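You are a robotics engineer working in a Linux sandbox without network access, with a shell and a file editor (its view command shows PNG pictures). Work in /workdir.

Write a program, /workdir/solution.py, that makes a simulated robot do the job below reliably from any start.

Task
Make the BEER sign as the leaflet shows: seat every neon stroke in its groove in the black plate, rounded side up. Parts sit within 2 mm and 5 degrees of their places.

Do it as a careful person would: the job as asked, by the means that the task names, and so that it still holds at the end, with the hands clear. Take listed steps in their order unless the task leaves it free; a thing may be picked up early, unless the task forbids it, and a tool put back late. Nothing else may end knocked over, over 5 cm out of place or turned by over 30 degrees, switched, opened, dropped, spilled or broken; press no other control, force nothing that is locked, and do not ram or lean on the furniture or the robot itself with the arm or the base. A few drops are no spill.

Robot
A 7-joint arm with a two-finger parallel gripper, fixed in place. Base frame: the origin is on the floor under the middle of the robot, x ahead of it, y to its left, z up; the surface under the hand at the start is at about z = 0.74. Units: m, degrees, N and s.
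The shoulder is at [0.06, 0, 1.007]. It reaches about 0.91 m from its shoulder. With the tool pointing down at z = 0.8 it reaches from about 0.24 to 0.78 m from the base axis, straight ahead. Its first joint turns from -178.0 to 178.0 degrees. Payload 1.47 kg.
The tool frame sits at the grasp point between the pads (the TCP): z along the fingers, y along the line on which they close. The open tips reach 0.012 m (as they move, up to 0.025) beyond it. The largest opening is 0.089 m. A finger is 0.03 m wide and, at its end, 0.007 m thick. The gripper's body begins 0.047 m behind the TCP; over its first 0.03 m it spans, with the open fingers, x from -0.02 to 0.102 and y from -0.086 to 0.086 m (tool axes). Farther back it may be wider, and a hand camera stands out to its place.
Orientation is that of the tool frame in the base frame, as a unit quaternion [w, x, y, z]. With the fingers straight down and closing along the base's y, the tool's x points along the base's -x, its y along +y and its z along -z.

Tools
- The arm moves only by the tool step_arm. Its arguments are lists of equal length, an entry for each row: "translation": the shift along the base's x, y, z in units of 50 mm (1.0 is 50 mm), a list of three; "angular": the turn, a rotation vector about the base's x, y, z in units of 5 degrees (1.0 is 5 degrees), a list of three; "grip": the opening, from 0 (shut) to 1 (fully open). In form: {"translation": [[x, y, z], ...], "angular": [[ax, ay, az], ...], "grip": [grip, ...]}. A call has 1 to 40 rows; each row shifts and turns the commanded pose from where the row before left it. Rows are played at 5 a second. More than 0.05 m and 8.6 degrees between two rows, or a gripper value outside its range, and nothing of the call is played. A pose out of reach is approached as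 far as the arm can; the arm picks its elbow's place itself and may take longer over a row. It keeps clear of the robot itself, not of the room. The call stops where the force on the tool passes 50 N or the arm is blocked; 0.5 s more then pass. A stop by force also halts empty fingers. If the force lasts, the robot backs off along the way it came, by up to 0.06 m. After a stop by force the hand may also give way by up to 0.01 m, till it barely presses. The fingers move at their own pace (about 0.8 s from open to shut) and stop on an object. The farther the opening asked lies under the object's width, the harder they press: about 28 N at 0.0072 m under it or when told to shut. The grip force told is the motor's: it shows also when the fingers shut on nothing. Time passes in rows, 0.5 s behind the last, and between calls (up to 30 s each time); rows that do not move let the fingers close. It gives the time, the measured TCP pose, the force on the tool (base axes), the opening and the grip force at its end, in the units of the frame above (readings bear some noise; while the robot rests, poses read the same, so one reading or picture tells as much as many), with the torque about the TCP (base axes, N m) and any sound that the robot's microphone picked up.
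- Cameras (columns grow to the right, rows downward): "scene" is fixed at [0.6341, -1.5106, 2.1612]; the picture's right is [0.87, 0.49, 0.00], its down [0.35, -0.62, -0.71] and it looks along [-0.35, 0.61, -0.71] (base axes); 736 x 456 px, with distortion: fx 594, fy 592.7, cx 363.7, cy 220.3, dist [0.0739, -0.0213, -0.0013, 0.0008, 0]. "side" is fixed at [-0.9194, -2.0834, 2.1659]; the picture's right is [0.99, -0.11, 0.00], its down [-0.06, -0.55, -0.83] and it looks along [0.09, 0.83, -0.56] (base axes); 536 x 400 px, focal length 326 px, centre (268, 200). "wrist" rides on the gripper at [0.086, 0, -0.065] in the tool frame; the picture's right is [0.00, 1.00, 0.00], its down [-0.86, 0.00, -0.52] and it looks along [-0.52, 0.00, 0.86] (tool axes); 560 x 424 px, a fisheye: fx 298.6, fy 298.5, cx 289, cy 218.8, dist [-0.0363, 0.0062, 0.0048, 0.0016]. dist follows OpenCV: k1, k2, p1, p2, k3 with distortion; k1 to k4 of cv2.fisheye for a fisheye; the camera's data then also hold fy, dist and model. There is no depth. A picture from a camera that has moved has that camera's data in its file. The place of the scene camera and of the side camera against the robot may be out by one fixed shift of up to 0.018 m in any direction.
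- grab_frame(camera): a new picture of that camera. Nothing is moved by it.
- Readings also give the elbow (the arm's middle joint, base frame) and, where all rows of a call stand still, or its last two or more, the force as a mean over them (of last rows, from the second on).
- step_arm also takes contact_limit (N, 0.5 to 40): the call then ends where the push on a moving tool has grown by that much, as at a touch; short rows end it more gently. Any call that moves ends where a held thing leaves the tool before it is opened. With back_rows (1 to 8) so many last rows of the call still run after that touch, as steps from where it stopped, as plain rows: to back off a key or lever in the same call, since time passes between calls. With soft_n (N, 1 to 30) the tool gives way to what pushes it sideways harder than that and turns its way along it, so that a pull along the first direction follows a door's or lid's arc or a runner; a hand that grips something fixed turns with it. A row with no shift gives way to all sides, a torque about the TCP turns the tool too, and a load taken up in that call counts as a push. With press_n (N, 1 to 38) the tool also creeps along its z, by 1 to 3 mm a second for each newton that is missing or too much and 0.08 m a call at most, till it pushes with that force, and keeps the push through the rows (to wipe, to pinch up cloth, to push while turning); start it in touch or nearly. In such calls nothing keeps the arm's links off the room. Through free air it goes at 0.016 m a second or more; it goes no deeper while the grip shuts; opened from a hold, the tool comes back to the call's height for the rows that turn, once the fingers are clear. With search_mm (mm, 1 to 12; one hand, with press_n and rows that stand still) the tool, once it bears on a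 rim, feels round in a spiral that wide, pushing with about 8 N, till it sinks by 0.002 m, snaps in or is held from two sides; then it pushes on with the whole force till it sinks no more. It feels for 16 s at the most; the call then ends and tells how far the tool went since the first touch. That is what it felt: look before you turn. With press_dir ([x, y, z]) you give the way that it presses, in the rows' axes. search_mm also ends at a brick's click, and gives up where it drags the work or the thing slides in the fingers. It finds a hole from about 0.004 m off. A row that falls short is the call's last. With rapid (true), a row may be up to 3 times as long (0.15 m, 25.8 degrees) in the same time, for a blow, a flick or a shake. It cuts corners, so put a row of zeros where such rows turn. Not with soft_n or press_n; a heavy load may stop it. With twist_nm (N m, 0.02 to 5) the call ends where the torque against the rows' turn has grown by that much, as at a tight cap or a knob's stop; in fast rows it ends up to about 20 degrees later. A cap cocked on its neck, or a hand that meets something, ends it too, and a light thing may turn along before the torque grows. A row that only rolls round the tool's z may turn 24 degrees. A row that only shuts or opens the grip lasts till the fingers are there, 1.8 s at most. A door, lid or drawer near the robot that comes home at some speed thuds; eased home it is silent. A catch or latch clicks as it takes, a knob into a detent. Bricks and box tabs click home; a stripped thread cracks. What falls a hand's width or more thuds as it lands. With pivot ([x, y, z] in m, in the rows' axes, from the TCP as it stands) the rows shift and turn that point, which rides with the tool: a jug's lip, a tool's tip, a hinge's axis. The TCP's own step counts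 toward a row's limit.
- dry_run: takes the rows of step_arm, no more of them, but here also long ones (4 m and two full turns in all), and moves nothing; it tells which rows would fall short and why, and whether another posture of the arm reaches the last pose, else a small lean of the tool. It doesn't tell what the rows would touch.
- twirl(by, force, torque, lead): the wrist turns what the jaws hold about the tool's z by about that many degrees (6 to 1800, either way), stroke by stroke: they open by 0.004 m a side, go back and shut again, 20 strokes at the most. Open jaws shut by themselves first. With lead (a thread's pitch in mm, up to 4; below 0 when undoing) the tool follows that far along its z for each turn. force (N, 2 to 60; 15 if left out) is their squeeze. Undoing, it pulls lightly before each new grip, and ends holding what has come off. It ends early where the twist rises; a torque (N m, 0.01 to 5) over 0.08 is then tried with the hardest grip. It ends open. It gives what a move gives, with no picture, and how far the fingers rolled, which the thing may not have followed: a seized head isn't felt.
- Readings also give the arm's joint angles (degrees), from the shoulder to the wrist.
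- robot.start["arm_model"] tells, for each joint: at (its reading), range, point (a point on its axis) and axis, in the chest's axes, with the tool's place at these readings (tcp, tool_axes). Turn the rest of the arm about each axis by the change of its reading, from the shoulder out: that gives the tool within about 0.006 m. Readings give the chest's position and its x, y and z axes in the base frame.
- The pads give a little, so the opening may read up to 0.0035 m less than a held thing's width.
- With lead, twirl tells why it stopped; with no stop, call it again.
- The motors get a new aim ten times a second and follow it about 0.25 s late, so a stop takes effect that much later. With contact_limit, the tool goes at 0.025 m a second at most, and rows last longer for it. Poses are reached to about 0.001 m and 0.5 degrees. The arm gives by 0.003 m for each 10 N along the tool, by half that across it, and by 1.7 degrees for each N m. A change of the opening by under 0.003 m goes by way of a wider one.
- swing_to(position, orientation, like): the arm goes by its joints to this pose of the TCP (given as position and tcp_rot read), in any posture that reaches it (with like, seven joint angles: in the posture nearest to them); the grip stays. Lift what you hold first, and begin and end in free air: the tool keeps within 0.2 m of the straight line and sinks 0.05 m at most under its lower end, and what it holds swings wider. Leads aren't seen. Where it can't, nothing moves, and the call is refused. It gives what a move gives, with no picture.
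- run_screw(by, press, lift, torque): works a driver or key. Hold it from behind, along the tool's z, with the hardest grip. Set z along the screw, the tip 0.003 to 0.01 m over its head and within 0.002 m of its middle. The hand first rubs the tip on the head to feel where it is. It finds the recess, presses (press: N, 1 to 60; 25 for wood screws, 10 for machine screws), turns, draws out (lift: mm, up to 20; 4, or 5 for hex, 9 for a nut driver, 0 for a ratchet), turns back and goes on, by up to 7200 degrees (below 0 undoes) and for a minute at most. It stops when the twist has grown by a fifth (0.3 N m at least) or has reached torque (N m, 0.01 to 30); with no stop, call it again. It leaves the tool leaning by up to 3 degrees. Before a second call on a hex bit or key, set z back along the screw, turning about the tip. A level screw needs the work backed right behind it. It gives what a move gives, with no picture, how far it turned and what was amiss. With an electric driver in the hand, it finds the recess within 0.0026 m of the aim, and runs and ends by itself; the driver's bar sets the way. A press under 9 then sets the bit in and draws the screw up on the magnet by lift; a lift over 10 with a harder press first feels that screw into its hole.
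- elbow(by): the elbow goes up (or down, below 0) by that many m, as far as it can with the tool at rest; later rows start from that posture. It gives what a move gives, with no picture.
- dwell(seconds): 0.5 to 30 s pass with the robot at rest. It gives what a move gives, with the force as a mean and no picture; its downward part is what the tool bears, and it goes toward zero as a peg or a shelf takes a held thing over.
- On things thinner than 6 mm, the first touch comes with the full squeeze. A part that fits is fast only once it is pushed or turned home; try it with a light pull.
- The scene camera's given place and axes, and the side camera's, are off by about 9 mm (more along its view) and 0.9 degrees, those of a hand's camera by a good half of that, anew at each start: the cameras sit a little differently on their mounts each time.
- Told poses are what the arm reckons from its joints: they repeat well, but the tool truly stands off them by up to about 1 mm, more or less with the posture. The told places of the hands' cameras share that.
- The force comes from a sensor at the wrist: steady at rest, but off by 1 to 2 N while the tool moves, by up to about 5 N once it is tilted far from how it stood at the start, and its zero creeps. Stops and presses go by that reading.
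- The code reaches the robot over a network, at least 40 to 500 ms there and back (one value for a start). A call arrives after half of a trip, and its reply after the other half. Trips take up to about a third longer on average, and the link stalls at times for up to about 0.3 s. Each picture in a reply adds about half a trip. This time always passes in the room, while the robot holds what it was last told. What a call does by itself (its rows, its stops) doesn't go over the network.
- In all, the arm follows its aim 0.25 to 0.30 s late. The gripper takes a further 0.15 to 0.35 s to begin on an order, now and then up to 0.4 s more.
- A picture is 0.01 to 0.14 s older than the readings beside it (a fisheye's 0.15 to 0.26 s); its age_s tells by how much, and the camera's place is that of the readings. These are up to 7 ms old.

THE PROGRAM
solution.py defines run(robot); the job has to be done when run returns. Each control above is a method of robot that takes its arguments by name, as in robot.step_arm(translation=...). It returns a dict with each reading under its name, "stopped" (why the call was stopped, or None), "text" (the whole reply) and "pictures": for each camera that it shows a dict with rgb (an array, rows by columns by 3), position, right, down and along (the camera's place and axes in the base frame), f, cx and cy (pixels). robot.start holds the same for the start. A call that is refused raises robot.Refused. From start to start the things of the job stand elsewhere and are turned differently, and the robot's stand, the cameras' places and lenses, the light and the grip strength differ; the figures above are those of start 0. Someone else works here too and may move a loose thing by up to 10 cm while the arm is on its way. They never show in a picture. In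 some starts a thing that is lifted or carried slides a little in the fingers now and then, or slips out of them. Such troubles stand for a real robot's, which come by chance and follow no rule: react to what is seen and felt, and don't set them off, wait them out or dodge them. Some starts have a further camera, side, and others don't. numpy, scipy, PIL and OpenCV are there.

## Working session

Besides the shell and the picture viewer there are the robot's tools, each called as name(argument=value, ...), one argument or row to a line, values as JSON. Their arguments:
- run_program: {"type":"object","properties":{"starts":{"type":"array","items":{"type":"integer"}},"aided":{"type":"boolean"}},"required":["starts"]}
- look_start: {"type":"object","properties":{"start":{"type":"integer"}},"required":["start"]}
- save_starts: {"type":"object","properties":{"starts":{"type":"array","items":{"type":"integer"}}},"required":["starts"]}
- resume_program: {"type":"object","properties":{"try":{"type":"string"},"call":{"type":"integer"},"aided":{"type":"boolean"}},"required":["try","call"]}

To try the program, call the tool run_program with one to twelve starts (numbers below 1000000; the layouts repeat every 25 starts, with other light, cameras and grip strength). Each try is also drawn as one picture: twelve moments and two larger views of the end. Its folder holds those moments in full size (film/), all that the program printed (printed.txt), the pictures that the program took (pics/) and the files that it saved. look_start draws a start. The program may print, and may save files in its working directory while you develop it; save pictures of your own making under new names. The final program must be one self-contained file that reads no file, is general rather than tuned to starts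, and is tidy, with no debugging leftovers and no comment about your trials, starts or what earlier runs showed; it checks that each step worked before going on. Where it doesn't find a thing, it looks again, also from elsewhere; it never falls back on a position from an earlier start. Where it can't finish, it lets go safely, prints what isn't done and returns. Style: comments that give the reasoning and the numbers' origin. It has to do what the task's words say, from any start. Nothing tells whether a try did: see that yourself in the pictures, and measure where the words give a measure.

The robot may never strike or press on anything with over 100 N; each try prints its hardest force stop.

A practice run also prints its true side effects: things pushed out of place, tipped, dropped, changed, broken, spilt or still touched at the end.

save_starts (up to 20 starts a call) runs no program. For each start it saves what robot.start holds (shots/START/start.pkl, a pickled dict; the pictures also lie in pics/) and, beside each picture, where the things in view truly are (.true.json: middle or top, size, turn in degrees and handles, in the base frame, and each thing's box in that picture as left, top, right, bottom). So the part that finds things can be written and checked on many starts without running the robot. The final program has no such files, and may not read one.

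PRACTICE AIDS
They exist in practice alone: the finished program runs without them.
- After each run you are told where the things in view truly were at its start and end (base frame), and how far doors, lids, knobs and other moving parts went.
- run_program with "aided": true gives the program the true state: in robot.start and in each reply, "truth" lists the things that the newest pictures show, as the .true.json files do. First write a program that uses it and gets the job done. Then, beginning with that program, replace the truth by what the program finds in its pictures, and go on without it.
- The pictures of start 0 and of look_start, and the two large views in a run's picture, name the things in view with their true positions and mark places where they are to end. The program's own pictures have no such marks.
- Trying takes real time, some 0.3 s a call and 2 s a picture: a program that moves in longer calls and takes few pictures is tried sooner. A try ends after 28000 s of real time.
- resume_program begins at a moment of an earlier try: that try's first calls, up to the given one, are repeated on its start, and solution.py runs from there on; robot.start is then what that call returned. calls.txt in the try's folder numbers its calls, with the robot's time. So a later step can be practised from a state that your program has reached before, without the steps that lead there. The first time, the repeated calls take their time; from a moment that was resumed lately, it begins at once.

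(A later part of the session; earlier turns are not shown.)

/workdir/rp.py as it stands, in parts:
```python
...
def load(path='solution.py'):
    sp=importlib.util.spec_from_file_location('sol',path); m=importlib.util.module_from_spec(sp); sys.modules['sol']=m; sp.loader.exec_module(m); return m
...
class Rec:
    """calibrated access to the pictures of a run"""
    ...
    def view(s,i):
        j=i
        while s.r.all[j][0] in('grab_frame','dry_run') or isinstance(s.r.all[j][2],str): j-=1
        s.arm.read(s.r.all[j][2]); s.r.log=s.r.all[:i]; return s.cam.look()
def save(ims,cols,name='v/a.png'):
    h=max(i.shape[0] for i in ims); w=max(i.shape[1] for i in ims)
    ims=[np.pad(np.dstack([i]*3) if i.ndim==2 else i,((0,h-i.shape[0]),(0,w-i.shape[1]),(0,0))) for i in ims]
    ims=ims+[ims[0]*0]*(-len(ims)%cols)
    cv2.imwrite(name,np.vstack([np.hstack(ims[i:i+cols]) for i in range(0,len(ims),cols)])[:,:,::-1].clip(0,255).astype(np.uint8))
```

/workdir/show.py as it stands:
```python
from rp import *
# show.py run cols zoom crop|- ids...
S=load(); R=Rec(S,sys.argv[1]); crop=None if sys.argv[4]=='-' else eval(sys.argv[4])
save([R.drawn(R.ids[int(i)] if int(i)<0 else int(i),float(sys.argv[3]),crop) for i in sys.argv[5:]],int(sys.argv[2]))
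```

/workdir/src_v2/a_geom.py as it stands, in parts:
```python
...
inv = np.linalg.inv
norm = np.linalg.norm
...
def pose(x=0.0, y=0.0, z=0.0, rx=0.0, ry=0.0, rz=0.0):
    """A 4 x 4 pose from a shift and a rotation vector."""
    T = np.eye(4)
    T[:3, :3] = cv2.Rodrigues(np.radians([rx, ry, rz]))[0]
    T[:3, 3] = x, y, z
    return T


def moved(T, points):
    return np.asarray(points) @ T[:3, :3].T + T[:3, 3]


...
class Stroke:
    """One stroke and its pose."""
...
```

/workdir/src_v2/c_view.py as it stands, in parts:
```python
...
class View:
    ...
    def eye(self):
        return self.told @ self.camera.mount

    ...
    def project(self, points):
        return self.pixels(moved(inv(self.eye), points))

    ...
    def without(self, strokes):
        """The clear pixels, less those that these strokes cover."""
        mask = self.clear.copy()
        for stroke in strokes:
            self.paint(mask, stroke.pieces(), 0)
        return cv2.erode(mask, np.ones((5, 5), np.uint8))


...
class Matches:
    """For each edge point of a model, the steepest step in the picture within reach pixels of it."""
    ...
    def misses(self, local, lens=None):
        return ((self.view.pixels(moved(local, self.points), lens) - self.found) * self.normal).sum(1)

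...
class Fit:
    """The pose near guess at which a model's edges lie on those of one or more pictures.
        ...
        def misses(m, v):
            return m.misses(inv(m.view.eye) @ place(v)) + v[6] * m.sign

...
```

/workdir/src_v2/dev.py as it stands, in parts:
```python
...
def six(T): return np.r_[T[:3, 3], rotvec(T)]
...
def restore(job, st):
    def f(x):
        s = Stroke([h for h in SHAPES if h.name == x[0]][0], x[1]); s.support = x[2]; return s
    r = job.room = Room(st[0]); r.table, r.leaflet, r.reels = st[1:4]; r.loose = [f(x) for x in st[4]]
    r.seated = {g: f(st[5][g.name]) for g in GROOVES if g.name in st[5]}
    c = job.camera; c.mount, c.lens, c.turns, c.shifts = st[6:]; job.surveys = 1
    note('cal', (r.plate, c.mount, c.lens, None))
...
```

run_program(
  starts=[5,31,7,8,9,10],
  aided=true,
)

```text
start 5: the program ran to its end; ended at 893 s after 514 calls; force stops 0; side effects: none; picture: runs/018_start5/film.png
truly, at the start (base frame, m): white neon upright middle [0.341, 0.342, 0.748], turned 78.0 degrees; white neon upright middle [0.374, 0.538, 0.748], turned -157.0 degrees; white neon upright middle [0.647, 0.341, 0.748], turned 100.0 degrees; white neon upright middle [0.593, 0.503, 0.748], turned -62.0 degrees; white neon bow middle [0.454, 0.323, 0.748], turned -106.0 degrees; white neon bow middle [0.568, 0.322, 0.748], turned 58.0 degrees; white neon bow middle [0.373, -0.222, 0.748], turned -53.0 degrees; short white neon bar middle [0.307, -0.189, 0.748], turned 90.0 degrees; short white neon bar middle [0.284, -0.281, 0.748], turned 134.0 degrees; short white neon bar middle [0.277, -0.201, 0.748], turned 72.0 degrees; short white neon bar middle [0.321, -0.341, 0.748], turned 148.0 degrees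; short white neon bar middle [0.494, -0.215, 0.748], turned -139.0 degrees; short white neon bar middle [0.603, -0.241, 0.748], turned -103.0 degrees; white neon leg middle [0.451, -0.344, 0.748], turned 66.0 degrees; long blue neon line middle [0.51, 0.266, 0.748], turned 0.0 degrees; long blue neon line middle [0.652, -0.307, 0.748], turned -96.0 degrees
truly, at the end (base frame, m): white neon upright middle [0.461, 0.164, 0.755], turned 0.0 degrees; white neon upright middle [0.461, 0.09, 0.755], turned 180.0 degrees; white neon upright middle [0.461, 0.016, 0.755], turned 0.0 degrees; white neon upright middle [0.461, -0.058, 0.755], turned 0.0 degrees; white neon bow middle [0.484, -0.085, 0.755], turned -90.0 degrees; white neon bow middle [0.437, 0.137, 0.755], turned -90.0 degrees; white neon bow middle [0.484, 0.136, 0.755], turned -90.0 degrees; short white neon bar middle [0.42, 0.063, 0.755], turned -90.0 degrees; short white neon bar middle [0.502, 0.064, 0.755], turned -90.0 degrees; short white neon bar middle [0.501, -0.011, 0.755], turned 90.0 degrees; short white neon bar middle [0.461, 0.063, 0.755], turned -90.0 degrees; short white neon bar middle [0.461, -0.01, 0.755], turned 90.0 degrees; short white neon bar middle [0.419, -0.011, 0.755], turned -90.0 degrees; white neon leg middle [0.436, -0.089, 0.755], turned -146.0 degrees; long blue neon line middle [0.529, 0.03, 0.755], turned 90.0 degrees; long blue neon line middle [0.392, 0.03, 0.755], turned 90.0 degrees

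start 31: the program ran to its end; ended at 867 s after 555 calls; force stops 0; side effects: none; picture: runs/018_start31/film.png
truly, at the start (base frame, m): white neon upright middle [0.199, 0.698, 0.748], turned 149.0 degrees; white neon upright middle [0.23, 0.601, 0.748], turned -49.0 degrees; white neon upright middle [0.056, 0.669, 0.748], turned 36.0 degrees; white neon upright middle [0.335, 0.601, 0.748], turned 42.0 degrees; white neon bow middle [0.132, 0.619, 0.748], turned 46.0 degrees; white neon bow middle [0.331, 0.697, 0.748], turned -86.0 degrees; white neon bow middle [0.84, 0.228, 0.748], turned 49.0 degrees; short white neon bar middle [0.66, 0.095, 0.748], turned -129.0 degrees; short white neon bar middle [0.689, -0.126, 0.748], turned -2.0 degrees; short white neon bar middle [0.489, 0.094, 0.748], turned 173.0 degrees; short white neon bar middle [0.56, 0.0, 0.748], turned -41.0 degrees; short white neon bar middle [0.798, 0.308, 0.748], turned -23.0 degrees; short white neon bar middle [0.546, 0.068, 0.748], turned 113.0 degrees; white neon leg middle [0.757, 0.218, 0.748], turned 13.0 degrees; long blue neon line middle [0.539, 0.496, 0.748], turned -49.0 degrees; long blue neon line middle [0.629, 0.244, 0.748], turned 50.0 degrees
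truly, at the end (base frame, m): white neon upright middle [0.507, 0.284, 0.755], turned 45.0 degrees; white neon upright middle [0.456, 0.337, 0.755], turned -135.0 degrees; white neon upright middle [0.403, 0.389, 0.755], turned 45.0 degrees; white neon upright middle [0.351, 0.442, 0.755], turned 45.0 degrees; white neon bow middle [0.387, 0.438, 0.755], turned -45.0 degrees; white neon bow middle [0.544, 0.281, 0.755], turned -45.0 degrees; white neon bow middle [0.354, 0.405, 0.755], turned -46.0 degrees; short white neon bar middle [0.503, 0.346, 0.755], turned 135.0 degrees; short white neon bar middle [0.451, 0.398, 0.755], turned 135.0 degrees; short white neon bar middle [0.422, 0.37, 0.755], turned -45.0 degrees; short white neon bar middle [0.393, 0.341, 0.755], turned 135.0 degrees; short white neon bar middle [0.446, 0.288, 0.755], turned 135.0 degrees; short white neon bar middle [0.475, 0.317, 0.755], turned 135.0 degrees; white neon leg middle [0.512, 0.244, 0.755], turned 78.0 degrees; long blue neon line middle [0.397, 0.298, 0.755], turned 135.0 degrees; long blue neon line middle [0.494, 0.395, 0.755], turned -45.0 degrees

start 7: the program ran to its end; ended at 850 s after 531 calls; force stops 0; side effects: none; picture: runs/018_start7/film.png
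truly, at the start (base frame, m): white neon upright middle [0.174, 0.63, 0.748], turned -161.0 degrees; white neon upright middle [0.296, 0.673, 0.748], turned -139.0 degrees; white neon upright middle [0.221, 0.577, 0.748], turned 8.0 degrees; white neon upright middle [0.102, 0.535, 0.748], turned -36.0 degrees; white neon bow middle [0.392, 0.754, 0.748], turned 43.0 degrees; white neon bow middle [0.254, 0.783, 0.748], turned 78.0 degrees; white neon bow middle [0.734, 0.326, 0.748], turned 94.0 degrees; short white neon bar middle [0.578, 0.208, 0.748], turned 108.0 degrees; short white neon bar middle [0.554, 0.126, 0.748], turned 175.0 degrees; short white neon bar middle [0.795, 0.117, 0.748], turned 143.0 degrees; short white neon bar middle [0.743, 0.237, 0.748], turned -20.0 degrees; short white neon bar middle [0.639, 0.199, 0.748], turned 80.0 degrees; short white neon bar middle [0.682, 0.248, 0.748], turned -56.0 degrees; white neon leg middle [0.594, 0.007, 0.748], turned -20.0 degrees; long blue neon line middle [0.275, 0.53, 0.748], turned 41.0 degrees; long blue neon line middle [0.566, 0.247, 0.748], turned 45.0 degrees
truly, at the end (base frame, m): white neon upright middle [0.42, 0.373, 0.755], turned -135.0 degrees; white neon upright middle [0.316, 0.477, 0.755], turned -135.0 degrees; white neon upright middle [0.473, 0.32, 0.755], turned 45.0 degrees; white neon upright middle [0.368, 0.425, 0.755], turned -135.0 degrees; white neon bow middle [0.509, 0.316, 0.755], turned -45.0 degrees; white neon bow middle [0.352, 0.474, 0.755], turned -45.0 degrees; white neon bow middle [0.319, 0.441, 0.755], turned -45.0 degrees; short white neon bar middle [0.468, 0.382, 0.755], turned -45.0 degrees; short white neon bar middle [0.416, 0.435, 0.755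], turned -45.0 degrees; short white neon bar middle [0.411, 0.324, 0.755], turned 135.0 degrees; short white neon bar middle [0.439, 0.353, 0.755], turned 135.0 degrees; short white neon bar middle [0.387, 0.406, 0.755], turned 135.0 degrees; short white neon bar middle [0.358, 0.376, 0.755], turned 135.0 degrees; white neon leg middle [0.477, 0.28, 0.755], turned 79.0 degrees; long blue neon line middle [0.362, 0.333, 0.755], turned 135.0 degrees; long blue neon line middle [0.459, 0.431, 0.755], turned 135.0 degrees

start 8: the program ran to its end; ended at 874 s after 578 calls; force stops 0; side effects: none; picture: runs/018_start8/film.png
truly, at the start (base frame, m): white neon upright middle [0.349, 0.281, 0.748], turned -25.0 degrees; white neon upright middle [0.395, 0.401, 0.748], turned -41.0 degrees; white neon upright middle [0.454, 0.309, 0.748], turned -87.0 degrees; white neon upright middle [0.66, 0.178, 0.748], turned -80.0 degrees; white neon bow middle [0.541, 0.298, 0.748], turned -46.0 degrees; white neon bow middle [0.646, 0.347, 0.748], turned -155.0 degrees; white neon bow middle [0.482, -0.233, 0.748], turned -3.0 degrees; short white neon bar middle [0.305, -0.196, 0.748], turned -167.0 degrees; short white neon bar middle [0.381, -0.26, 0.748], turned 8.0 degrees; short white neon bar middle [0.312, -0.309, 0.748], turned -110.0 degrees; short white neon bar middle [0.286, -0.074, 0.748], turned 131.0 degrees; short white neon bar middle [0.464, -0.175, 0.748], turned -52.0 degrees; short white neon bar middle [0.735, -0.271, 0.748], turned 0.0 degrees; white neon leg middle [0.573, -0.277, 0.748], turned -175.0 degrees; long blue neon line middle [0.434, 0.235, 0.748], turned 0.0 degrees; long blue neon line middle [0.513,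 -0.489, 0.748], turned 179.0 degrees
truly, at the end (base frame, m): white neon upright middle [0.461, 0.09, 0.755], turned 0.0 degrees; white neon upright middle [0.46, -0.058, 0.755], turned 180.0 degrees; white neon upright middle [0.461, 0.165, 0.755], turned -180.0 degrees; white neon upright middle [0.461, 0.016, 0.755], turned 180.0 degrees; white neon bow middle [0.484, -0.086, 0.755], turned -90.0 degrees; white neon bow middle [0.483, 0.137, 0.755], turned -90.0 degrees; white neon bow middle [0.437, 0.136, 0.755], turned -90.0 degrees; short white neon bar middle [0.501, -0.01, 0.755], turned 90.0 degrees; short white neon bar middle [0.419, 0.063, 0.755], turned 90.0 degrees; short white neon bar middle [0.46, -0.011, 0.755], turned -90.0 degrees; short white neon bar middle [0.46, 0.064, 0.755], turned -90.0 degrees; short white neon bar middle [0.501, 0.064, 0.755], turned 90.0 degrees; short white neon bar middle [0.419, -0.011, 0.755], turned 90.0 degrees; white neon leg middle [0.436, -0.089, 0.755], turned -146.0 degrees; long blue neon line middle [0.529, 0.03, 0.755], turned 90.0 degrees; long blue neon line middle [0.391, 0.03, 0.755], turned -90.0 degrees

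start 9: the program ran to its end; ended at 1186 s after 624 calls; force stops 0; side effects: none; picture: runs/018_start9/film.png
truly, at the start (base frame, m): white neon upright middle [0.406, 0.409, 0.748], turned -134.0 degrees; white neon upright middle [0.328, 0.466, 0.748], turned 112.0 degrees; white neon upright middle [0.427, 0.514, 0.748], turned -87.0 degrees; white neon upright middle [0.373, 0.617, 0.748], turned 177.0 degrees; white neon bow middle [0.569, 0.528, 0.748], turned 150.0 degrees; white neon bow middle [0.52, 0.396, 0.748], turned 36.0 degrees; white neon bow middle [0.256, -0.171, 0.748], turned -157.0 degrees; short white neon bar middle [0.645, -0.117, 0.748], turned 121.0 degrees; short white neon bar middle [0.72, -0.118, 0.748], turned -16.0 degrees; short white neon bar middle [0.359, -0.36, 0.748], turned 27.0 degrees; short white neon bar middle [0.223, -0.099, 0.748], turned 98.0 degrees; short white neon bar middle [0.464, -0.142, 0.748], turned -39.0 degrees; short white neon bar middle [0.518, -0.377, 0.748], turned -124.0 degrees; white neon leg middle [0.279, -0.346, 0.748], turned -125.0 degrees; long blue neon line middle [0.597, 0.099, 0.748], turned -86.0 degrees; long blue neon line middle [0.425, -0.075, 0.748], turned 0.0 degrees
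truly, at the end (base frame, m): white neon upright middle [0.411, 0.264, 0.755], turned -180.0 degrees; white neon upright middle [0.411, 0.116, 0.755], turned 0.0 degrees; white neon upright middle [0.411, 0.19, 0.755], turned 180.0 degrees; white neon upright middle [0.41, 0.042, 0.755], turned -180.0 degrees; white neon bow middle [0.434, 0.014, 0.755], turned -90.0 degrees; white neon bow middle [0.434, 0.236, 0.755], turned -90.0 degrees; white neon bow middle [0.387, 0.236, 0.755], turned -90.0 degrees; short white neon bar middle [0.41, 0.163, 0.755], turned -90.0 degrees; short white neon bar middle [0.369, 0.09, 0.755], turned 90.0 degrees; short white neon bar middle [0.451, 0.09, 0.755], turned 90.0 degrees; short white neon bar middle [0.369, 0.164, 0.755], turned -90.0 degrees; short white neon bar middle [0.451, 0.164, 0.755], turned 90.0 degrees; short white neon bar middle [0.41, 0.09, 0.755], turned 90.0 degrees; white neon leg middle [0.385, 0.011, 0.755], turned 34.0 degrees; long blue neon line middle [0.341, 0.13, 0.755], turned -90.0 degrees; long blue neon line middle [0.479, 0.131, 0.755], turned 90.0 degrees

start 10: the program ran to its end; ended at 1015 s after 637 calls; force stops 0; side effects: none; picture: runs/018_start10/film.png
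truly, at the start (base frame, m): white neon upright middle [0.091, 0.414, 0.748], turned -46.0 degrees; white neon upright middle [0.456, 0.529, 0.748], turned 148.0 degrees; white neon upright middle [0.117, 0.469, 0.748], turned -48.0 degrees; white neon upright middle [0.238, 0.698, 0.748], turned 10.0 degrees; white neon bow middle [0.193, 0.615, 0.748], turned -120.0 degrees; white neon bow middle [0.094, 0.575, 0.748], turned -53.0 degrees; white neon bow middle [0.593, 0.129, 0.748], turned 149.0 degrees; short white neon bar middle [0.849, 0.106, 0.748], turned 20.0 degrees; short white neon bar middle [0.531, 0.012, 0.748], turned 112.0 degrees; short white neon bar middle [0.614, 0.379, 0.748], turned 153.0 degrees; short white neon bar middle [0.368, 0.111, 0.748], turned -7.0 degrees; short white neon bar middle [0.679, 0.154, 0.748], turned 48.0 degrees; short white neon bar middle [0.746, 0.256, 0.748], turned -42.0 degrees; white neon leg middle [0.674, 0.214, 0.748], turned 89.0 degrees; long blue neon line middle [0.276, 0.467, 0.748], turned 45.0 degrees; long blue neon line middle [0.566, 0.192, 0.748], turned 45.0 degrees
truly, at the end (base frame, m): white neon upright middle [0.368, 0.354, 0.755], turned -135.0 degrees; white neon upright middle [0.421, 0.302, 0.755], turned -135.0 degrees; white neon upright middle [0.315, 0.406, 0.755], turned -135.0 degrees; white neon upright middle [0.473, 0.249, 0.755], turned 45.0 degrees; white neon bow middle [0.352, 0.403, 0.755], turned -45.0 degrees; white neon bow middle [0.509, 0.246, 0.755], turned -45.0 degrees; white neon bow middle [0.319, 0.369, 0.755], turned -46.0 degrees; short white neon bar middle [0.411, 0.253, 0.755], turned -45.0 degrees; short white neon bar middle [0.468, 0.312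, 0.755], turned 135.0 degrees; short white neon bar middle [0.358, 0.305, 0.755], turned -45.0 degrees; short white neon bar middle [0.416, 0.364, 0.755], turned 135.0 degrees; short white neon bar middle [0.386, 0.335, 0.755], turned 135.0 degrees; short white neon bar middle [0.439, 0.283, 0.755], turned 135.0 degrees; white neon leg middle [0.477, 0.21, 0.755], turned 79.0 degrees; long blue neon line middle [0.459, 0.361, 0.755], turned -45.0 degrees; long blue neon line middle [0.361, 0.263, 0.755], turned -45.0 degrees
```

```bash
cd /workdir; for r in $(ls runs | grep ^018); do echo == $r; ./odd $r | head -30; done
```

```text
== 018_start10
[15] cal [409.54 310.99 752.68 -0.06 0.03 -45.01] 0.88 [0.88 4.82 -4.03 -0.65 0.36 -0.25] [-0.77 0.22 0.53 0.06]
[31] !! wound up [19.4, -2.7, 73.8, 121.1, 3.7, 44.5, -2.5]
[45] survey 11 missing []
[221] wiggle [0.1 0.2 0.2] 1.3 [0 0 0]
[426] !! plate moved [0.93 -0.22 0.52 0.04 -0.02 -0.47]
[431] wiggle [0 0.2 0.2] 4.0 [-1 -1 4]
[442] wiggle [-0.7 0.2 0.5] 4.9 [-1 -2 6]
[455] wiggle [0.3 1.7 0.4] 4.9 [0 -1 6]
[461] SETBACK the stroke did not go in
[473] !! wound up [30.5, -1.3, 62.9, 121.0, 2.0, 44.5, -1.6]
[499] survey 11 missing []
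[507] !! plate moved [-1.28 0.81 0.09 -0.04 0.01 0.5]
[525] wiggle [0.7 0.5 -0.1] 0.9 [1 0 -0]
[584] wiggle [0.1 -0.2 -0.5] 1.2 [0 1 -0]
== 018_start31
[15] cal [446.26 346.12 751.05 0.03 -0.07 -45.08] 0.91 [0.93 -0.44 -7.53 -0.48 0.41 0.53] [-0.64 0.16 1.12 -0.13]
[43] survey 11 missing []
[433] !! plate moved [1.65 -1.05 0.8 -0.04 0.01 -0.3]
[438] wiggle [0.3 0.8 1] 3.8 [0 1 5]
[443] !! plate moved [-1.53 1.01 0.32 -0.13 0.04 0.27]
[541] wiggle [-0.3 -0.2 -0.3] 1.6 [0 -1 0]
== 018_start5
[15] cal [460.11 30.39 751.05 0.05 0.07 -89.86] 0.87 [3.85 -2.74 -3.12 -0.1 -0.05 -0.07] [-0.03 0.41 -0.04 -0.12]
[31] !! wound up [-14.7, 2.0, 72.6, 119.3, -2.6, 45.4, 1.9]
[45] survey 11 missing []
[205] wiggle [-0.4 0.1 0.1] 1.3 [-1 0 -0]
[303] wiggle [0.1 0 0] 0.1 [0 0 -0]
== 018_start7
[15] cal [410.68 381.56 752.1 -0.03 -0.04 -44.96] 0.89 [0.31 1.64 3.61 0.07 0.16 -0.11] [-0.11 0.43 -0.16 -0.06]
[43] survey 11 missing []
[338] wiggle [0.2 -0.1 -0.2] 1.0 [0 0 -0]
== 018_start8
[15] cal [459.18 29.67 752.15 -0.1 0.05 -90.07] 0.89 [1.55 -4.59 -7.21 -0.34 -0.24 0.67] [-0.55 0.68 0.74 0.02]
[31] !! wound up [-13.4, 1.3, 71.2, 119.9, -2.1, 44.8, 1.4]
[45] survey 11 missing []
[119] wiggle [-0.4 0.3 0.3] 0.3 [-1 0 -0]
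[228] wiggle [-0.2 -0.2 -0.2] 0.9 [0 2 -0]
[439] press [4.69]
[439] SETBACK the stroke is not down in its groove
[445] !! wound up [-77.2, -17.0, 75.6, 123.8, 23.8, 47.5, -17.0]
[471] survey 11 missing []
== 018_start9
[15] cal [409.59 130.42 753.25 -0.04 -0.01 -89.67] 0.94 [0.94 1.22 -5.78 -0.54 0.15 -0.09] [0.07 0.6 0.57 -0.03]
[43] survey 11 missing []
[240] press [-1.8]
[240] SETBACK the stroke is not down in its groove
[242] !! wound up [-95.4, -0.4, 98.6, 144.8, 0.9, 34.8, -88.2]
[272] survey 11 missing []
[288] wiggle [0.1 0.2 0.2] 1.0 [0 1 1]
[389] !! wound up [112.7, -52.3, -87.4, 147.9, -66.0, 60.4, -15.6]
[495] wiggle [0.1 -0.4 -0.5] 0.7 [2 1 0]
 [537] stopped in row 22: the held thing left the tool; the commanded pose is now the measured one
[537] SETBACK the stroke slipped out of the fingers
[567] survey 11 missing []
```

```bash
cd /workdir && ./lg 018_start10 415 530 | cut -c1-150; echo; ./lg 018_start31 420 455| cut -c1-150; echo; ./lg 018_start8 410 500| cut -c1-150; echo; ./lg 018_start9 215 295| cut -c1-150;  ./lg 018_start9 525 600| cut -c1-150; for r in $(ls runs | grep ^018); do grep -h -E "^(All|Not done)" runs/$r/printed.txt; done
```

```text
[416] look [-0.06 0.09 -0.06 0.16] 1.0 1.0
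[419] grip 8.0 8.0 [-1.1 0.36 1.04 -0.18 0.49 0.01]
[422] hand [-0.47 0 -0.03 0.03] 1.0 1.0 plate 0.87
[426] rest 0.03 2.8 [-0.04 -0.08 0.02] 1.0 1.0 plate [0.93 -0.22 0.52 -0.47] 0.83
[426] !! plate moved [0.93 -0.22 0.52 0.04 -0.02 -0.47]
[430] push [-0.1 0.4 -0.1] 4.5 [-1 -1 5]
[431] wiggle [0 0.2 0.2] 4.0 [-1 -1 4]
[436] rest 0.59 2.6 [0.01 0 0.03] 1.0 1.0 plate [-0.86 0.62 0.36 -0.56] 0.78
[441] push [0.1 1 0] 5.2 [-1 -1 5]
[442] wiggle [-0.7 0.2 0.5] 4.9 [-1 -2 6]
[447] rest 0.27 2.3 [-0.01 0.13 -0.09] 1.0 1.0 plate [-0.94 0.33 0.43 -0.4] 0.75
[454] push [0 1.6 0.2] 5.0 [0 -1 5]
[455] wiggle [0.3 1.7 0.4] 4.9 [0 -1 6]
[458] aside [-198.1 7.99 8]
[461] SETBACK the stroke did not go in
[465] plate 0.79 [-0.85 0.41 -0.16 0 0 0.46]
[467] leaflet 37.74 [33.82 237.57 0 0.07 0 -4]
[473] !! wound up [30.5, -1.3, 62.9, 121.0, 2.0, 44.5, -1.6]
[487] found [('line', 24), ('line', 24)]
[493] inspect line [(0.65, 0), (0.48, 90), (0.47, 90), (0.46, 90), (0.4, -90), (0.38, -90)]
[493] at [502.97 122.07 748.13] axis [0.71 0.71 0] 0.89 0.97 ('true', [0.504, 0.122, 0.748], 45.0, 0)
[499] inspect line [(0.64, 0), (0.47, 90), (0.44, -90), (0.43, 90), (0.43, -90), (0.37, -90)]
[499] at [275.98 457.06 748.13] axis [0.71 0.71 0] 0.9 0.96 ('true', [0.276, 0.457, 0.748], 45.0, 0)
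[499] survey 11 missing []
[499] upper blue line cost 0.52 at [-198 9 8] lean [0 -0] w 8.0
[501] look [0.23 0.53 -0.03 0.17] 1.0 1.0
[504] grip 8.0 8.0 [-0.42 -0.28 0.71 0.04 -0.11 -0.24]
[507] hand [1.1 0.05 -0.05 0.02] 0.98 0.67 plate 0.87
[507] !! plate moved [-1.28 0.81 0.09 -0.04 0.01 0.5]
[511] rest 0.1 2.2 [-0.02 -0.07 0.04] 0.98 0.67 plate [0.05 -0.05 0.28 -0.07] 0.66
[514] push [-0.4 0.5 0.1] 3.1 [-1 0 2]
[515] home [-0.4 0.3 0.1] 1.5 [-3 -2 8]
[520] rest 0.52 2.6 [-0.13 0.09 -0.07] 0.98 0.67 plate [-0.11 -0.22 0.38 -0.08] 0.68
[524] push [0.6 0.6 0.7] 3.9 [0 -2 3]
[525] wiggle [0.7 0.5 -0.1] 0.9 [1 0 -0]
[526] home [0.7 0.6 0.2] 0.1 [-2 -2 6]

[421] press [-0.4]
[421] upper blue line cost 0.04 at [202 58 8] lean [0 -0] w 8.0
[423] look [-0.43 0.1 -0.32 0.18] 1.0 1.0
[426] grip 8.0 8.0 [0.27 0.37 0.48 0.32 0.2 0.05]
[429] hand [-0.02 0.08 -0.11 0.01] 1.0 1.0 plate 0.84
[433] rest -0.04 2.6 [-0.08 0.08 -0.07] 1.0 1.0 plate [1.65 -1.05 0.8 -0.3] 0.7
[433] !! plate moved [1.65 -1.05 0.8 -0.04 0.01 -0.3]
[437] push [-0.1 1 0.7] 4.3 [-2 -1 5]
[438] wiggle [0.3 0.8 1] 3.8 [0 1 5]
[443] rest 0.99 3.1 [0.03 -0.01 0.01] 1.0 1.0 plate [-1.53 1.01 0.32 0.27] 0.66
[443] !! plate moved [-1.53 1.01 0.32 -0.13 0.04 0.27]
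[447] push [0.2 -0.1 0] 2.0 [0 -1 1]
[448] home [0.5 0.1 0.3] 0.1 [-2 -3 6]
[454] press [-0.05]

[415] press [-0.04]
[415] upper blue line cost 0.05 at [-205 -26 8] lean [0 0] w 8.0
[417] look [-1.68 2.08 -0.19 0.13] 0.86 0.0
[420] grip 8.0 8.0 [-0.21 0.27 0 0.15 0.09 -0.15]
[423] hand [-12 0.1 0 -0.11] 0.77 0.0 plate 0.86
[427] rest -0.33 1.9 [-8 -0.01 0.02] 0.83 0.0 plate [0 0.13 0.49 0.12] 0.69
[432] push [-0.7 -0.1 0] 2.2 [-1 1 2]
[433] home [-0.8 -0.1 -0] 0.7 [-4 0 9]
[439] press [4.69]
[439] SETBACK the stroke is not down in its groove
[443] plate 0.79 [-0.31 0.44 -0.13 0.01 0 0.03]
[445] leaflet 35.37 [-5 232.12 0 0.09 0.03 -1.5]
[445] !! wound up [-77.2, -17.0, 75.6, 123.8, 23.8, 47.5, -17.0]
[465] found [('line', 26)]
[471] inspect line [(0.68, 0), (0.52, -40), (0.51, 0), (0.5, 0), (0.5, -40), (0.49, 40)]
[471] at [528.14 12.25 758.75] axis [0 -1 0.02] 0.9 0.91 ('true', [0.529, 0.013, 0.757], 90.0, 1)
[471] survey 11 missing []
[471] upper blue line cost 0.4 at [17 69 19] lean [-1 -0] w 8.0
[473] look [-0.18 0.26 -0.01 0.2] 1.0 1.0
[476] grip 8.0 8.0 [0.29 0.35 0.21 0 0.28 -0.07]
[479] hand [0.03 -0.05 0.04 -0.13] 0.99 0.83 plate 0.85
[483] rest 1.9 0.5 [0.2 0.02 0.06] 1.0 1.0 plate [0.23 0.09 0.56 0.06] 0.7
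[487] push [0.3 0.7 -0.3] 3.1 [-2 0 2]
[488] home [0.3 0.9 0.3] -0.5 [-2 -1 4]
[494] press [-0.17]
[497] press [-0.31]
[497] lower blue line cost 0.11 at [518 53 8] lean [0 0] w 8.0
[499] look [1.09 -0.51 0.11 0.11] 1.0 1.0

[216] look [-0.61 -0.33 1.15 -0.11] 0.96 0.86
[219] grip 42.9 43.0 [-0.54 -0.1 0.28 0.1 0.07 0.1]
[222] hand [0.54 0.32 -0.01 0.32] 0.64 0.67 plate 0.96
[226] rest -0.98 6.3 [-0.39 0 0.09] 0.86 0.67 plate [0.39 -0.46 -0.63 -0.03] 0.93
[230] push [0.2 -0.2 -0.2] 1.6 [0 0 0]
[231] home [0.6 0 0] 0.5 [0 0 2]
[237] press [-1.11]
[240] press [-1.8]
[240] SETBACK the stroke is not down in its groove
[242] !! wound up [-95.4, -0.4, 98.6, 144.8, 0.9, 34.8, -88.2]
[246] plate 0.85 [0.3 0.02 -0.25 0 -0.01 0]
[248] leaflet 35.11 [-34.02 242.31 0 0.02 0.03 -4]
[266] found [('bow', 32)]
[272] inspect bow [(0.45, 0), (0.42, 0), (0.34, 0), (0.33, 0), (0.29, 0), (0.26, 0)]
[272] at [433.11 13.98 757.88] axis [0 -1 0.08] 0.63 0.68 ('true', [0.434, 0.015, 0.755], -90.0, 0)
[272] survey 11 missing []
[272] bow of the R cost 3.33 at [117 23 17] lean [-4 1] w 43.0
[274] look [0.94 0.35 0.31 0.69] 0.81 1.0
[277] grip 42.9 43.0 [-0.16 -0.01 -0.22 -0.09 -0.2 -0.09]
[280] hand [1.35 -0.17 0.01 0.57] 0.62 0.8 plate 0.96
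[284] rest 1.22 3.8 [-1.03 -0.16 -0.49] 0.95 1.0 plate [-0.04 -0.62 0.08 -0.09] 0.96
[287] push [0.1 0.2 0.2] 3.7 [-2 0 6]
[288] wiggle [0.1 0.2 0.2] 1.0 [0 1 1]
[289] home [0 0.1 0.1] -0.2 [-2 1 8]
[295] press [-0.61]
[527] press [-0.3]
[530] press [-0.65]
[530] upper orange arc cost 0.64 at [392 11 8] lean [0 0] w 8.8
[532] look [-0.25 -1.07 0.44 1] 0.7 0.71
[535] grip 8.7 8.8 [0.29 0.15 -0.58 -0.09 0.13 0.19]
 [537] stopped in row 22: the held thing left the tool; the commanded pose is now the measured one
[537] SETBACK the stroke slipped out of the fingers
[541] plate 0.79 [0.33 -0.11 -0.21 0 -0.01 -0.04]
[543] leaflet 36.49 [-34.02 242.31 0 0.02 0.03 -4]
[561] found [('arc', 31)]
[567] inspect arc [(0.66, 10), (0.32, 10)]
[567] at [506.43 93.01 765.29] axis [-0.16 -0.98 0.06] 0.79 0.79 None
[567] survey 11 missing []
[567] upper orange arc cost 1.29 at [38 97 25] lean [-2 10] w 8.8
[570] look [-0.18 -0.17 -1.08 1] 0.78 0.86
[573] grip 9.3 8.8 [-0.79 -1.38 -0.23 0.09 -0.02 -0.07]
[576] hand [0.14 -0.02 -0.02 -0.54] 0.92 1.0 plate 1.0
[580] rest 1.02 3.3 [0.22 0.05 -0.42] 0.89 1.0 plate [0.1 -0.42 0.02 -0.08] 1.0
[585] push [-0.2 0.2 0.5] 2.2 [1 1 0]
[586] home [-0.3 0.4 1] 0.1 [-2 0 7]
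[592] press [-0.07]
[595] press [-0.47]
[595] lower orange arc cost 2.57 at [-470 74 8] lean [0 0] w 8.8
[597] look [1.07 -0.21 0.48 0.91] 0.84 1.0
[600] grip 9.3 8.8 [0.47 -0.1 -1 0.02 -0.03 0.23]
All 18 strokes are seated.
All 18 strokes are seated.
All 18 strokes are seated.
All 18 strokes are seated.
All 18 strokes are seated.
All 18 strokes are seated.
```

```bash
cd /workdir && python3 show.py 018_start10 2 1.4 - 426 511; cp v/a.png v/b.png; python3 show.py 018_start8 2 1.4 - 417 427; python3 -c "
import cv2,numpy as np
cv2.imwrite('v/a.png',np.vstack([cv2.imread('v/b.png'),cv2.imread('v/a.png')]))
import pickle
L=pickle.load(open('runs/018_start8/rec.pkl','rb'))
last=None
for i,l in enumerate(L[:425]):
    if l[0]=='grab_frame':
        t=[t['centre'] for t in l[2].get('truth',[]) if 'line' in t['name'] and t['centre'][1]>0]
        if t and t!=last: print(i,t); last=t
N=pickle.load(open('runs/018_start8/notes.pkl','rb'))
st=[n for n in N if n[1]=='state'][0][2]
print([(s[0],s[1][:3,3].round()) for s in st[4] if s[0]=='line'])
"; ls runs/018_start8 | head -20
```

```text
3 [[0.434, 0.235, 0.748]]
75 [[0.395, 0.238, 0.748]]
[('line', array([ 512., -488.,  740.])), ('line', array([433., 235., 740.]))]
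calls.txt
film
film.png
notes.pkl
pics
printed.txt
rec.pkl
solution.py
top46.png
top466.png
```

View /workdir/v/a.png

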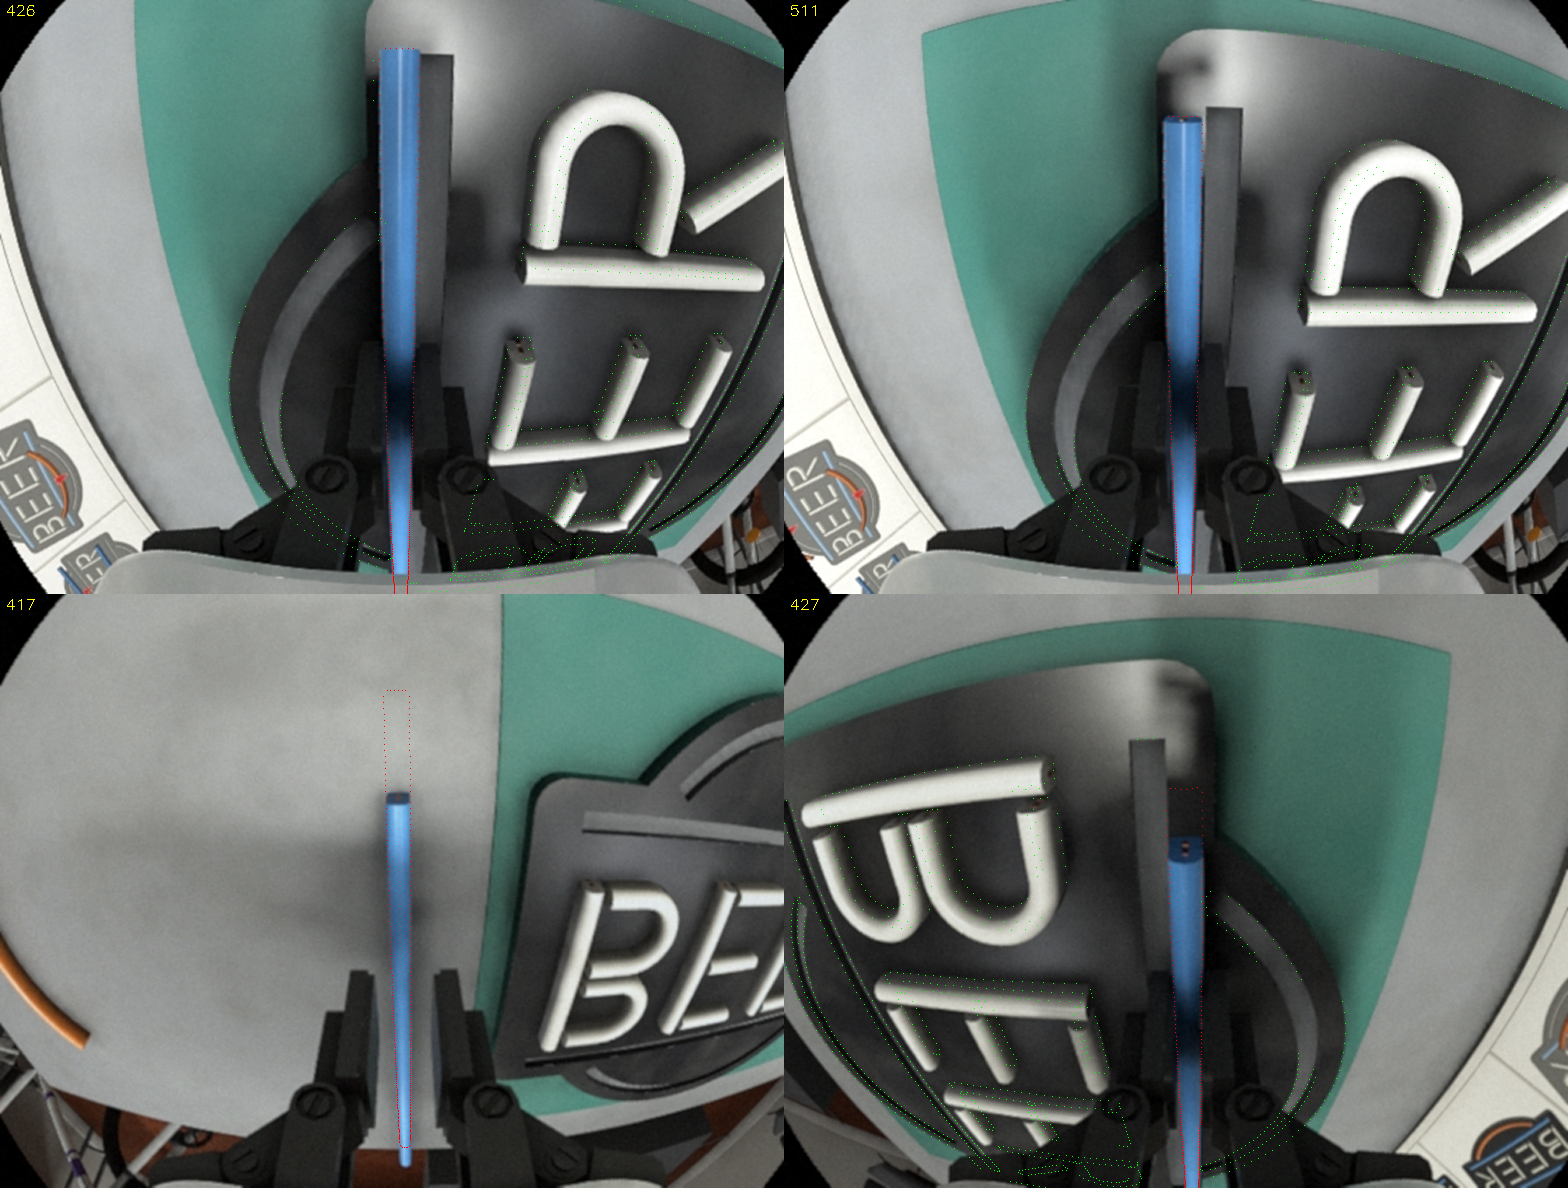

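```bash
cd /workdir && cat > t17.py <<'EOF'
from rp import *
S=load(); from numpy.linalg import inv
ims=[]
for run,i in (('018_start10',426),('018_start31',433)):
    R=Rec(S,run); v=R.view(i); job=type('J',(),{})(); job.camera=R.cam
    S.restore(job,[n for n in R.notes if n[1]=='state' and n[0]<=i][-1][2]); room=job.room
    held=[n[2] for n in R.notes if n[0]==i and n[1]=='fit'][0]
    m=S.Matches(v,room.plate,S.plate_edges,'white',v.without(room.strokes+[S.Stroke(S.LINE,held[1])]),4)
    r=m.misses(inv(v.eye)@room.plate); z=1.5
    im=cv2.resize((np.asarray(v.picture['rgb'])/255.)**.6*255,None,fx=z,fy=z,interpolation=cv2.INTER_CUBIC).clip(0,255).astype(np.uint8)
    at=v.project(S.moved(room.plate,m.points))
    for a,n,x,w in zip(at,m.normal,r,m.weight):
        p=((a+.5)*z-.5).round().astype(int); q=((a-6*n*x+.5)*z-.5).round().astype(int)
        cv2.line(im,tuple(p),tuple(q),(255,0,0) if w>0 else (0,0,255),1); cv2.circle(im,tuple(p),1,(255,255,0) if w>0 else (0,0,255),-1)
    ims.append(im)
save(ims,2)
EOF
python3 t17.py
```

```text
(no output)
```

View /workdir/v/a.png

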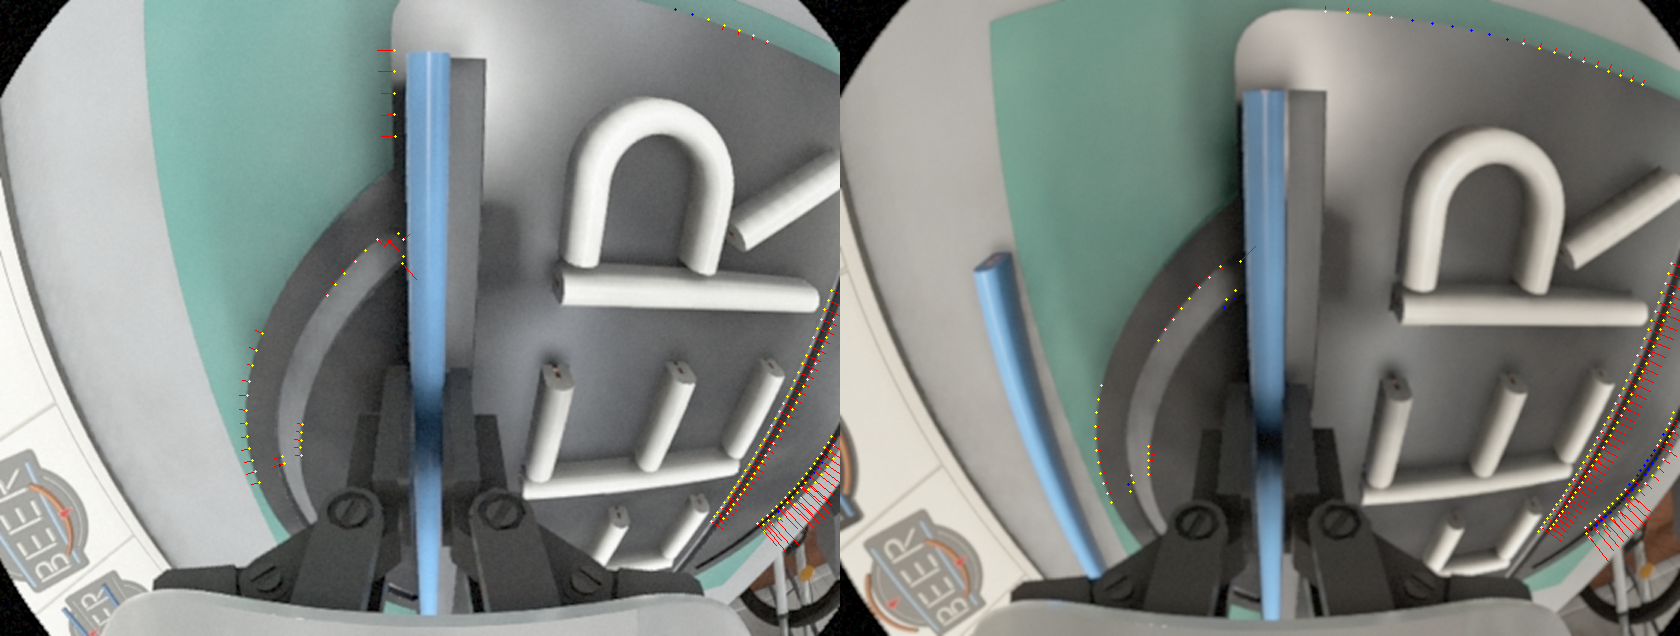

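```bash
cd /workdir && cat > t18.py <<'EOF'
from rp import *
import glob
S=load(); from numpy.linalg import inv, norm
def make(lo,hi,graze,far):
    def plate_edges(eye):
        R,F,O=S.RIMS,S.RIM_FACES,S.RIM_IS_OUTLINE
        sight = eye - R; facing = (sight * F).sum(1); tangents = np.cross(F, S.UP)
        band = 300 * S.WALL_SEEN * facing / norm(sight, axis=1) / norm(np.cross(sight, tangents), axis=1)
        ok=((abs(facing) < graze*eye[2])|O) & (norm(sight[:,:2],axis=1)<far*eye[2])
        rim = ((band < lo) | ((band > hi) & ~O)) & ok
        foot = (band > hi) & (facing < 1.2 * eye[2]) & ~O & ok
        return (np.r_[R[rim], R[foot] - S.WALL_SEEN * S.UP], np.r_[tangents[rim], tangents[foot]],
                np.r_[F[rim], F[foot]], np.r_[-1.0 * (band[rim] > hi), np.ones(foot.sum())])
    return plate_edges
V={'old':(make(-1,3,99,99),(2,2,.3,.1,.1,.7)),'near':(make(-1,3,1.2,1.8),(2,2,.3,.1,.1,.7)),'all1':(make(0.7,0.7,1.2,1.8),(2,2,.3,.1,.1,.7)),'all2':(make(0.5,1.5,1.2,1.8),(2,2,.3,.1,.1,.7)),
   'all2t':(make(0.5,1.5,1.2,1.8),(1,1,.3,.05,.05,.1)),'all2f':(make(0.5,1.5,1.2,3),(2,2,.3,.1,.1,.7))}
out={k:[] for k in V}; names=[]
for run in sys.argv[1:]:
    R=Rec(S,run); job=type('J',(),{})(); job.camera=R.cam; P0=R.plate
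    rest=[int(l[1:l.index(']')]) for l in open(f'runs/{run}/printed.txt') if ' rest ' in l and 'plate' in l]
    for i in rest:
        S.restore(job,[n for n in R.notes if n[1]=='state' and n[0]<=i][-1][2]); room=job.room; v=R.view(i)
        held=[n[2] for n in R.notes if n[0]==i and n[1]=='fit'][0]; sh=[h for h in S.SHAPES if h.name==held[0]][0]
        mask=v.without(room.strokes+[S.Stroke(sh,held[1])]); names.append(sh.name)
        for k,(e,sp) in V.items():
            f=S.Fit([v],[mask],P0,e,'white',sp,(5,3,2)); d=inv(held[1])@f.pose@inv(P0)@held[1]
            tcp=S.moved(inv(held[1]),v.tool[:3,3])
            out[k].append(np.r_[(S.moved(d,tcp)-tcp)[:2],S.six(d)[5],f.support,len(f.agree)])
names=np.array(names)
for n in ('upright','bow','bar','line','arc'):
    for k in V:
        a=np.array(out[k])[names==n]; print(n.ljust(8),k.ljust(6),'rms',np.sqrt((a[:,:3]**2).mean(0)),'max',abs(a[:,:3]).max(0),'sup',a[:,3].min().round(2),a[:,3].mean().round(2),'n',a[:,4].min())
EOF
python3 t18.py $(ls runs | grep ^018)
```

```text
upright  old    rms [0.39 0.27 0.06] max [1.06 0.51 0.15] sup 0.78 0.84 n 452.0
upright  near   rms [0.36 0.28 0.05] max [1.02 0.55 0.14] sup 0.82 0.9 n 285.0
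upright  all1   rms [0.35 0.27 0.04] max [0.97 0.56 0.14] sup 0.83 0.88 n 410.0
upright  all2   rms [0.35 0.27 0.04] max [0.96 0.56 0.14] sup 0.83 0.89 n 384.0
upright  all2t  rms [0.34 0.27 0.04] max [0.98 0.55 0.11] sup 0.83 0.89 n 384.0
upright  all2f  rms [0.35 0.27 0.05] max [0.96 0.56 0.14] sup 0.84 0.89 n 406.0
bow      old    rms [0.21 0.34 0.03] max [0.41 0.81 0.09] sup 0.91 0.94 n 213.0
bow      near   rms [0.2  0.34 0.03] max [0.41 0.8  0.09] sup 0.94 0.96 n 136.0
bow      all1   rms [0.21 0.33 0.03] max [0.44 0.79 0.08] sup 0.85 0.93 n 191.0
bow      all2   rms [0.22 0.33 0.03] max [0.44 0.78 0.09] sup 0.88 0.94 n 173.0
bow      all2t  rms [0.23 0.32 0.02] max [0.45 0.76 0.06] sup 0.88 0.94 n 175.0
bow      all2f  rms [0.22 0.33 0.03] max [0.44 0.78 0.09] sup 0.89 0.94 n 268.0
bar      old    rms [0.27 0.28 0.05] max [0.58 0.63 0.1 ] sup 0.81 0.89 n 327.0
bar      near   rms [0.28 0.39 0.1 ] max [0.71 1.07 0.47] sup 0.79 0.93 n 154.0
bar      all1   rms [0.3  0.31 0.05] max [0.69 0.79 0.14] sup 0.77 0.9 n 218.0
bar      all2   rms [0.3  0.31 0.05] max [0.7  0.81 0.14] sup 0.79 0.91 n 218.0
bar      all2t  rms [0.29 0.3  0.04] max [0.64 0.77 0.1 ] sup 0.79 0.91 n 218.0
bar      all2f  rms [0.3  0.31 0.05] max [0.66 0.85 0.15] sup 0.74 0.89 n 253.0
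line     old    rms [0.33 0.36 0.1 ] max [0.55 0.71 0.26] sup 0.59 0.77 n 97.0
line     near   rms [0.31 0.41 0.05] max [0.55 0.72 0.14] sup 0.78 0.86 n 41.0
line     all1   rms [0.31 0.39 0.05] max [0.55 0.77 0.13] sup 0.7 0.78 n 138.0
line     all2   rms [0.31 0.39 0.05] max [0.54 0.76 0.12] sup 0.72 0.81 n 86.0
line     all2t  rms [0.3  0.39 0.03] max [0.54 0.75 0.08] sup 0.72 0.81 n 86.0
line     all2f  rms [0.31 0.4  0.05] max [0.55 0.77 0.12] sup 0.75 0.83 n 96.0
arc      old    rms [0.35 0.28 0.09] max [0.54 0.46 0.28] sup 0.75 0.89 n 15.0
arc      near   rms [0.35 0.27 0.09] max [0.54 0.46 0.26] sup 0.75 0.9 n 14.0
arc      all1   rms [0.41 0.3  0.11] max [0.92 0.47 0.27] sup 0.66 0.89 n 21.0
arc      all2   rms [0.41 0.29 0.1 ] max [0.92 0.48 0.25] sup 0.65 0.89 n 21.0
arc      all2t  rms [0.36 0.27 0.01] max [0.82 0.44 0.03] sup 0.65 0.89 n 21.0
arc      all2f  rms [0.41 0.29 0.1 ] max [0.92 0.48 0.25] sup 0.65 0.89 n 22.0
```

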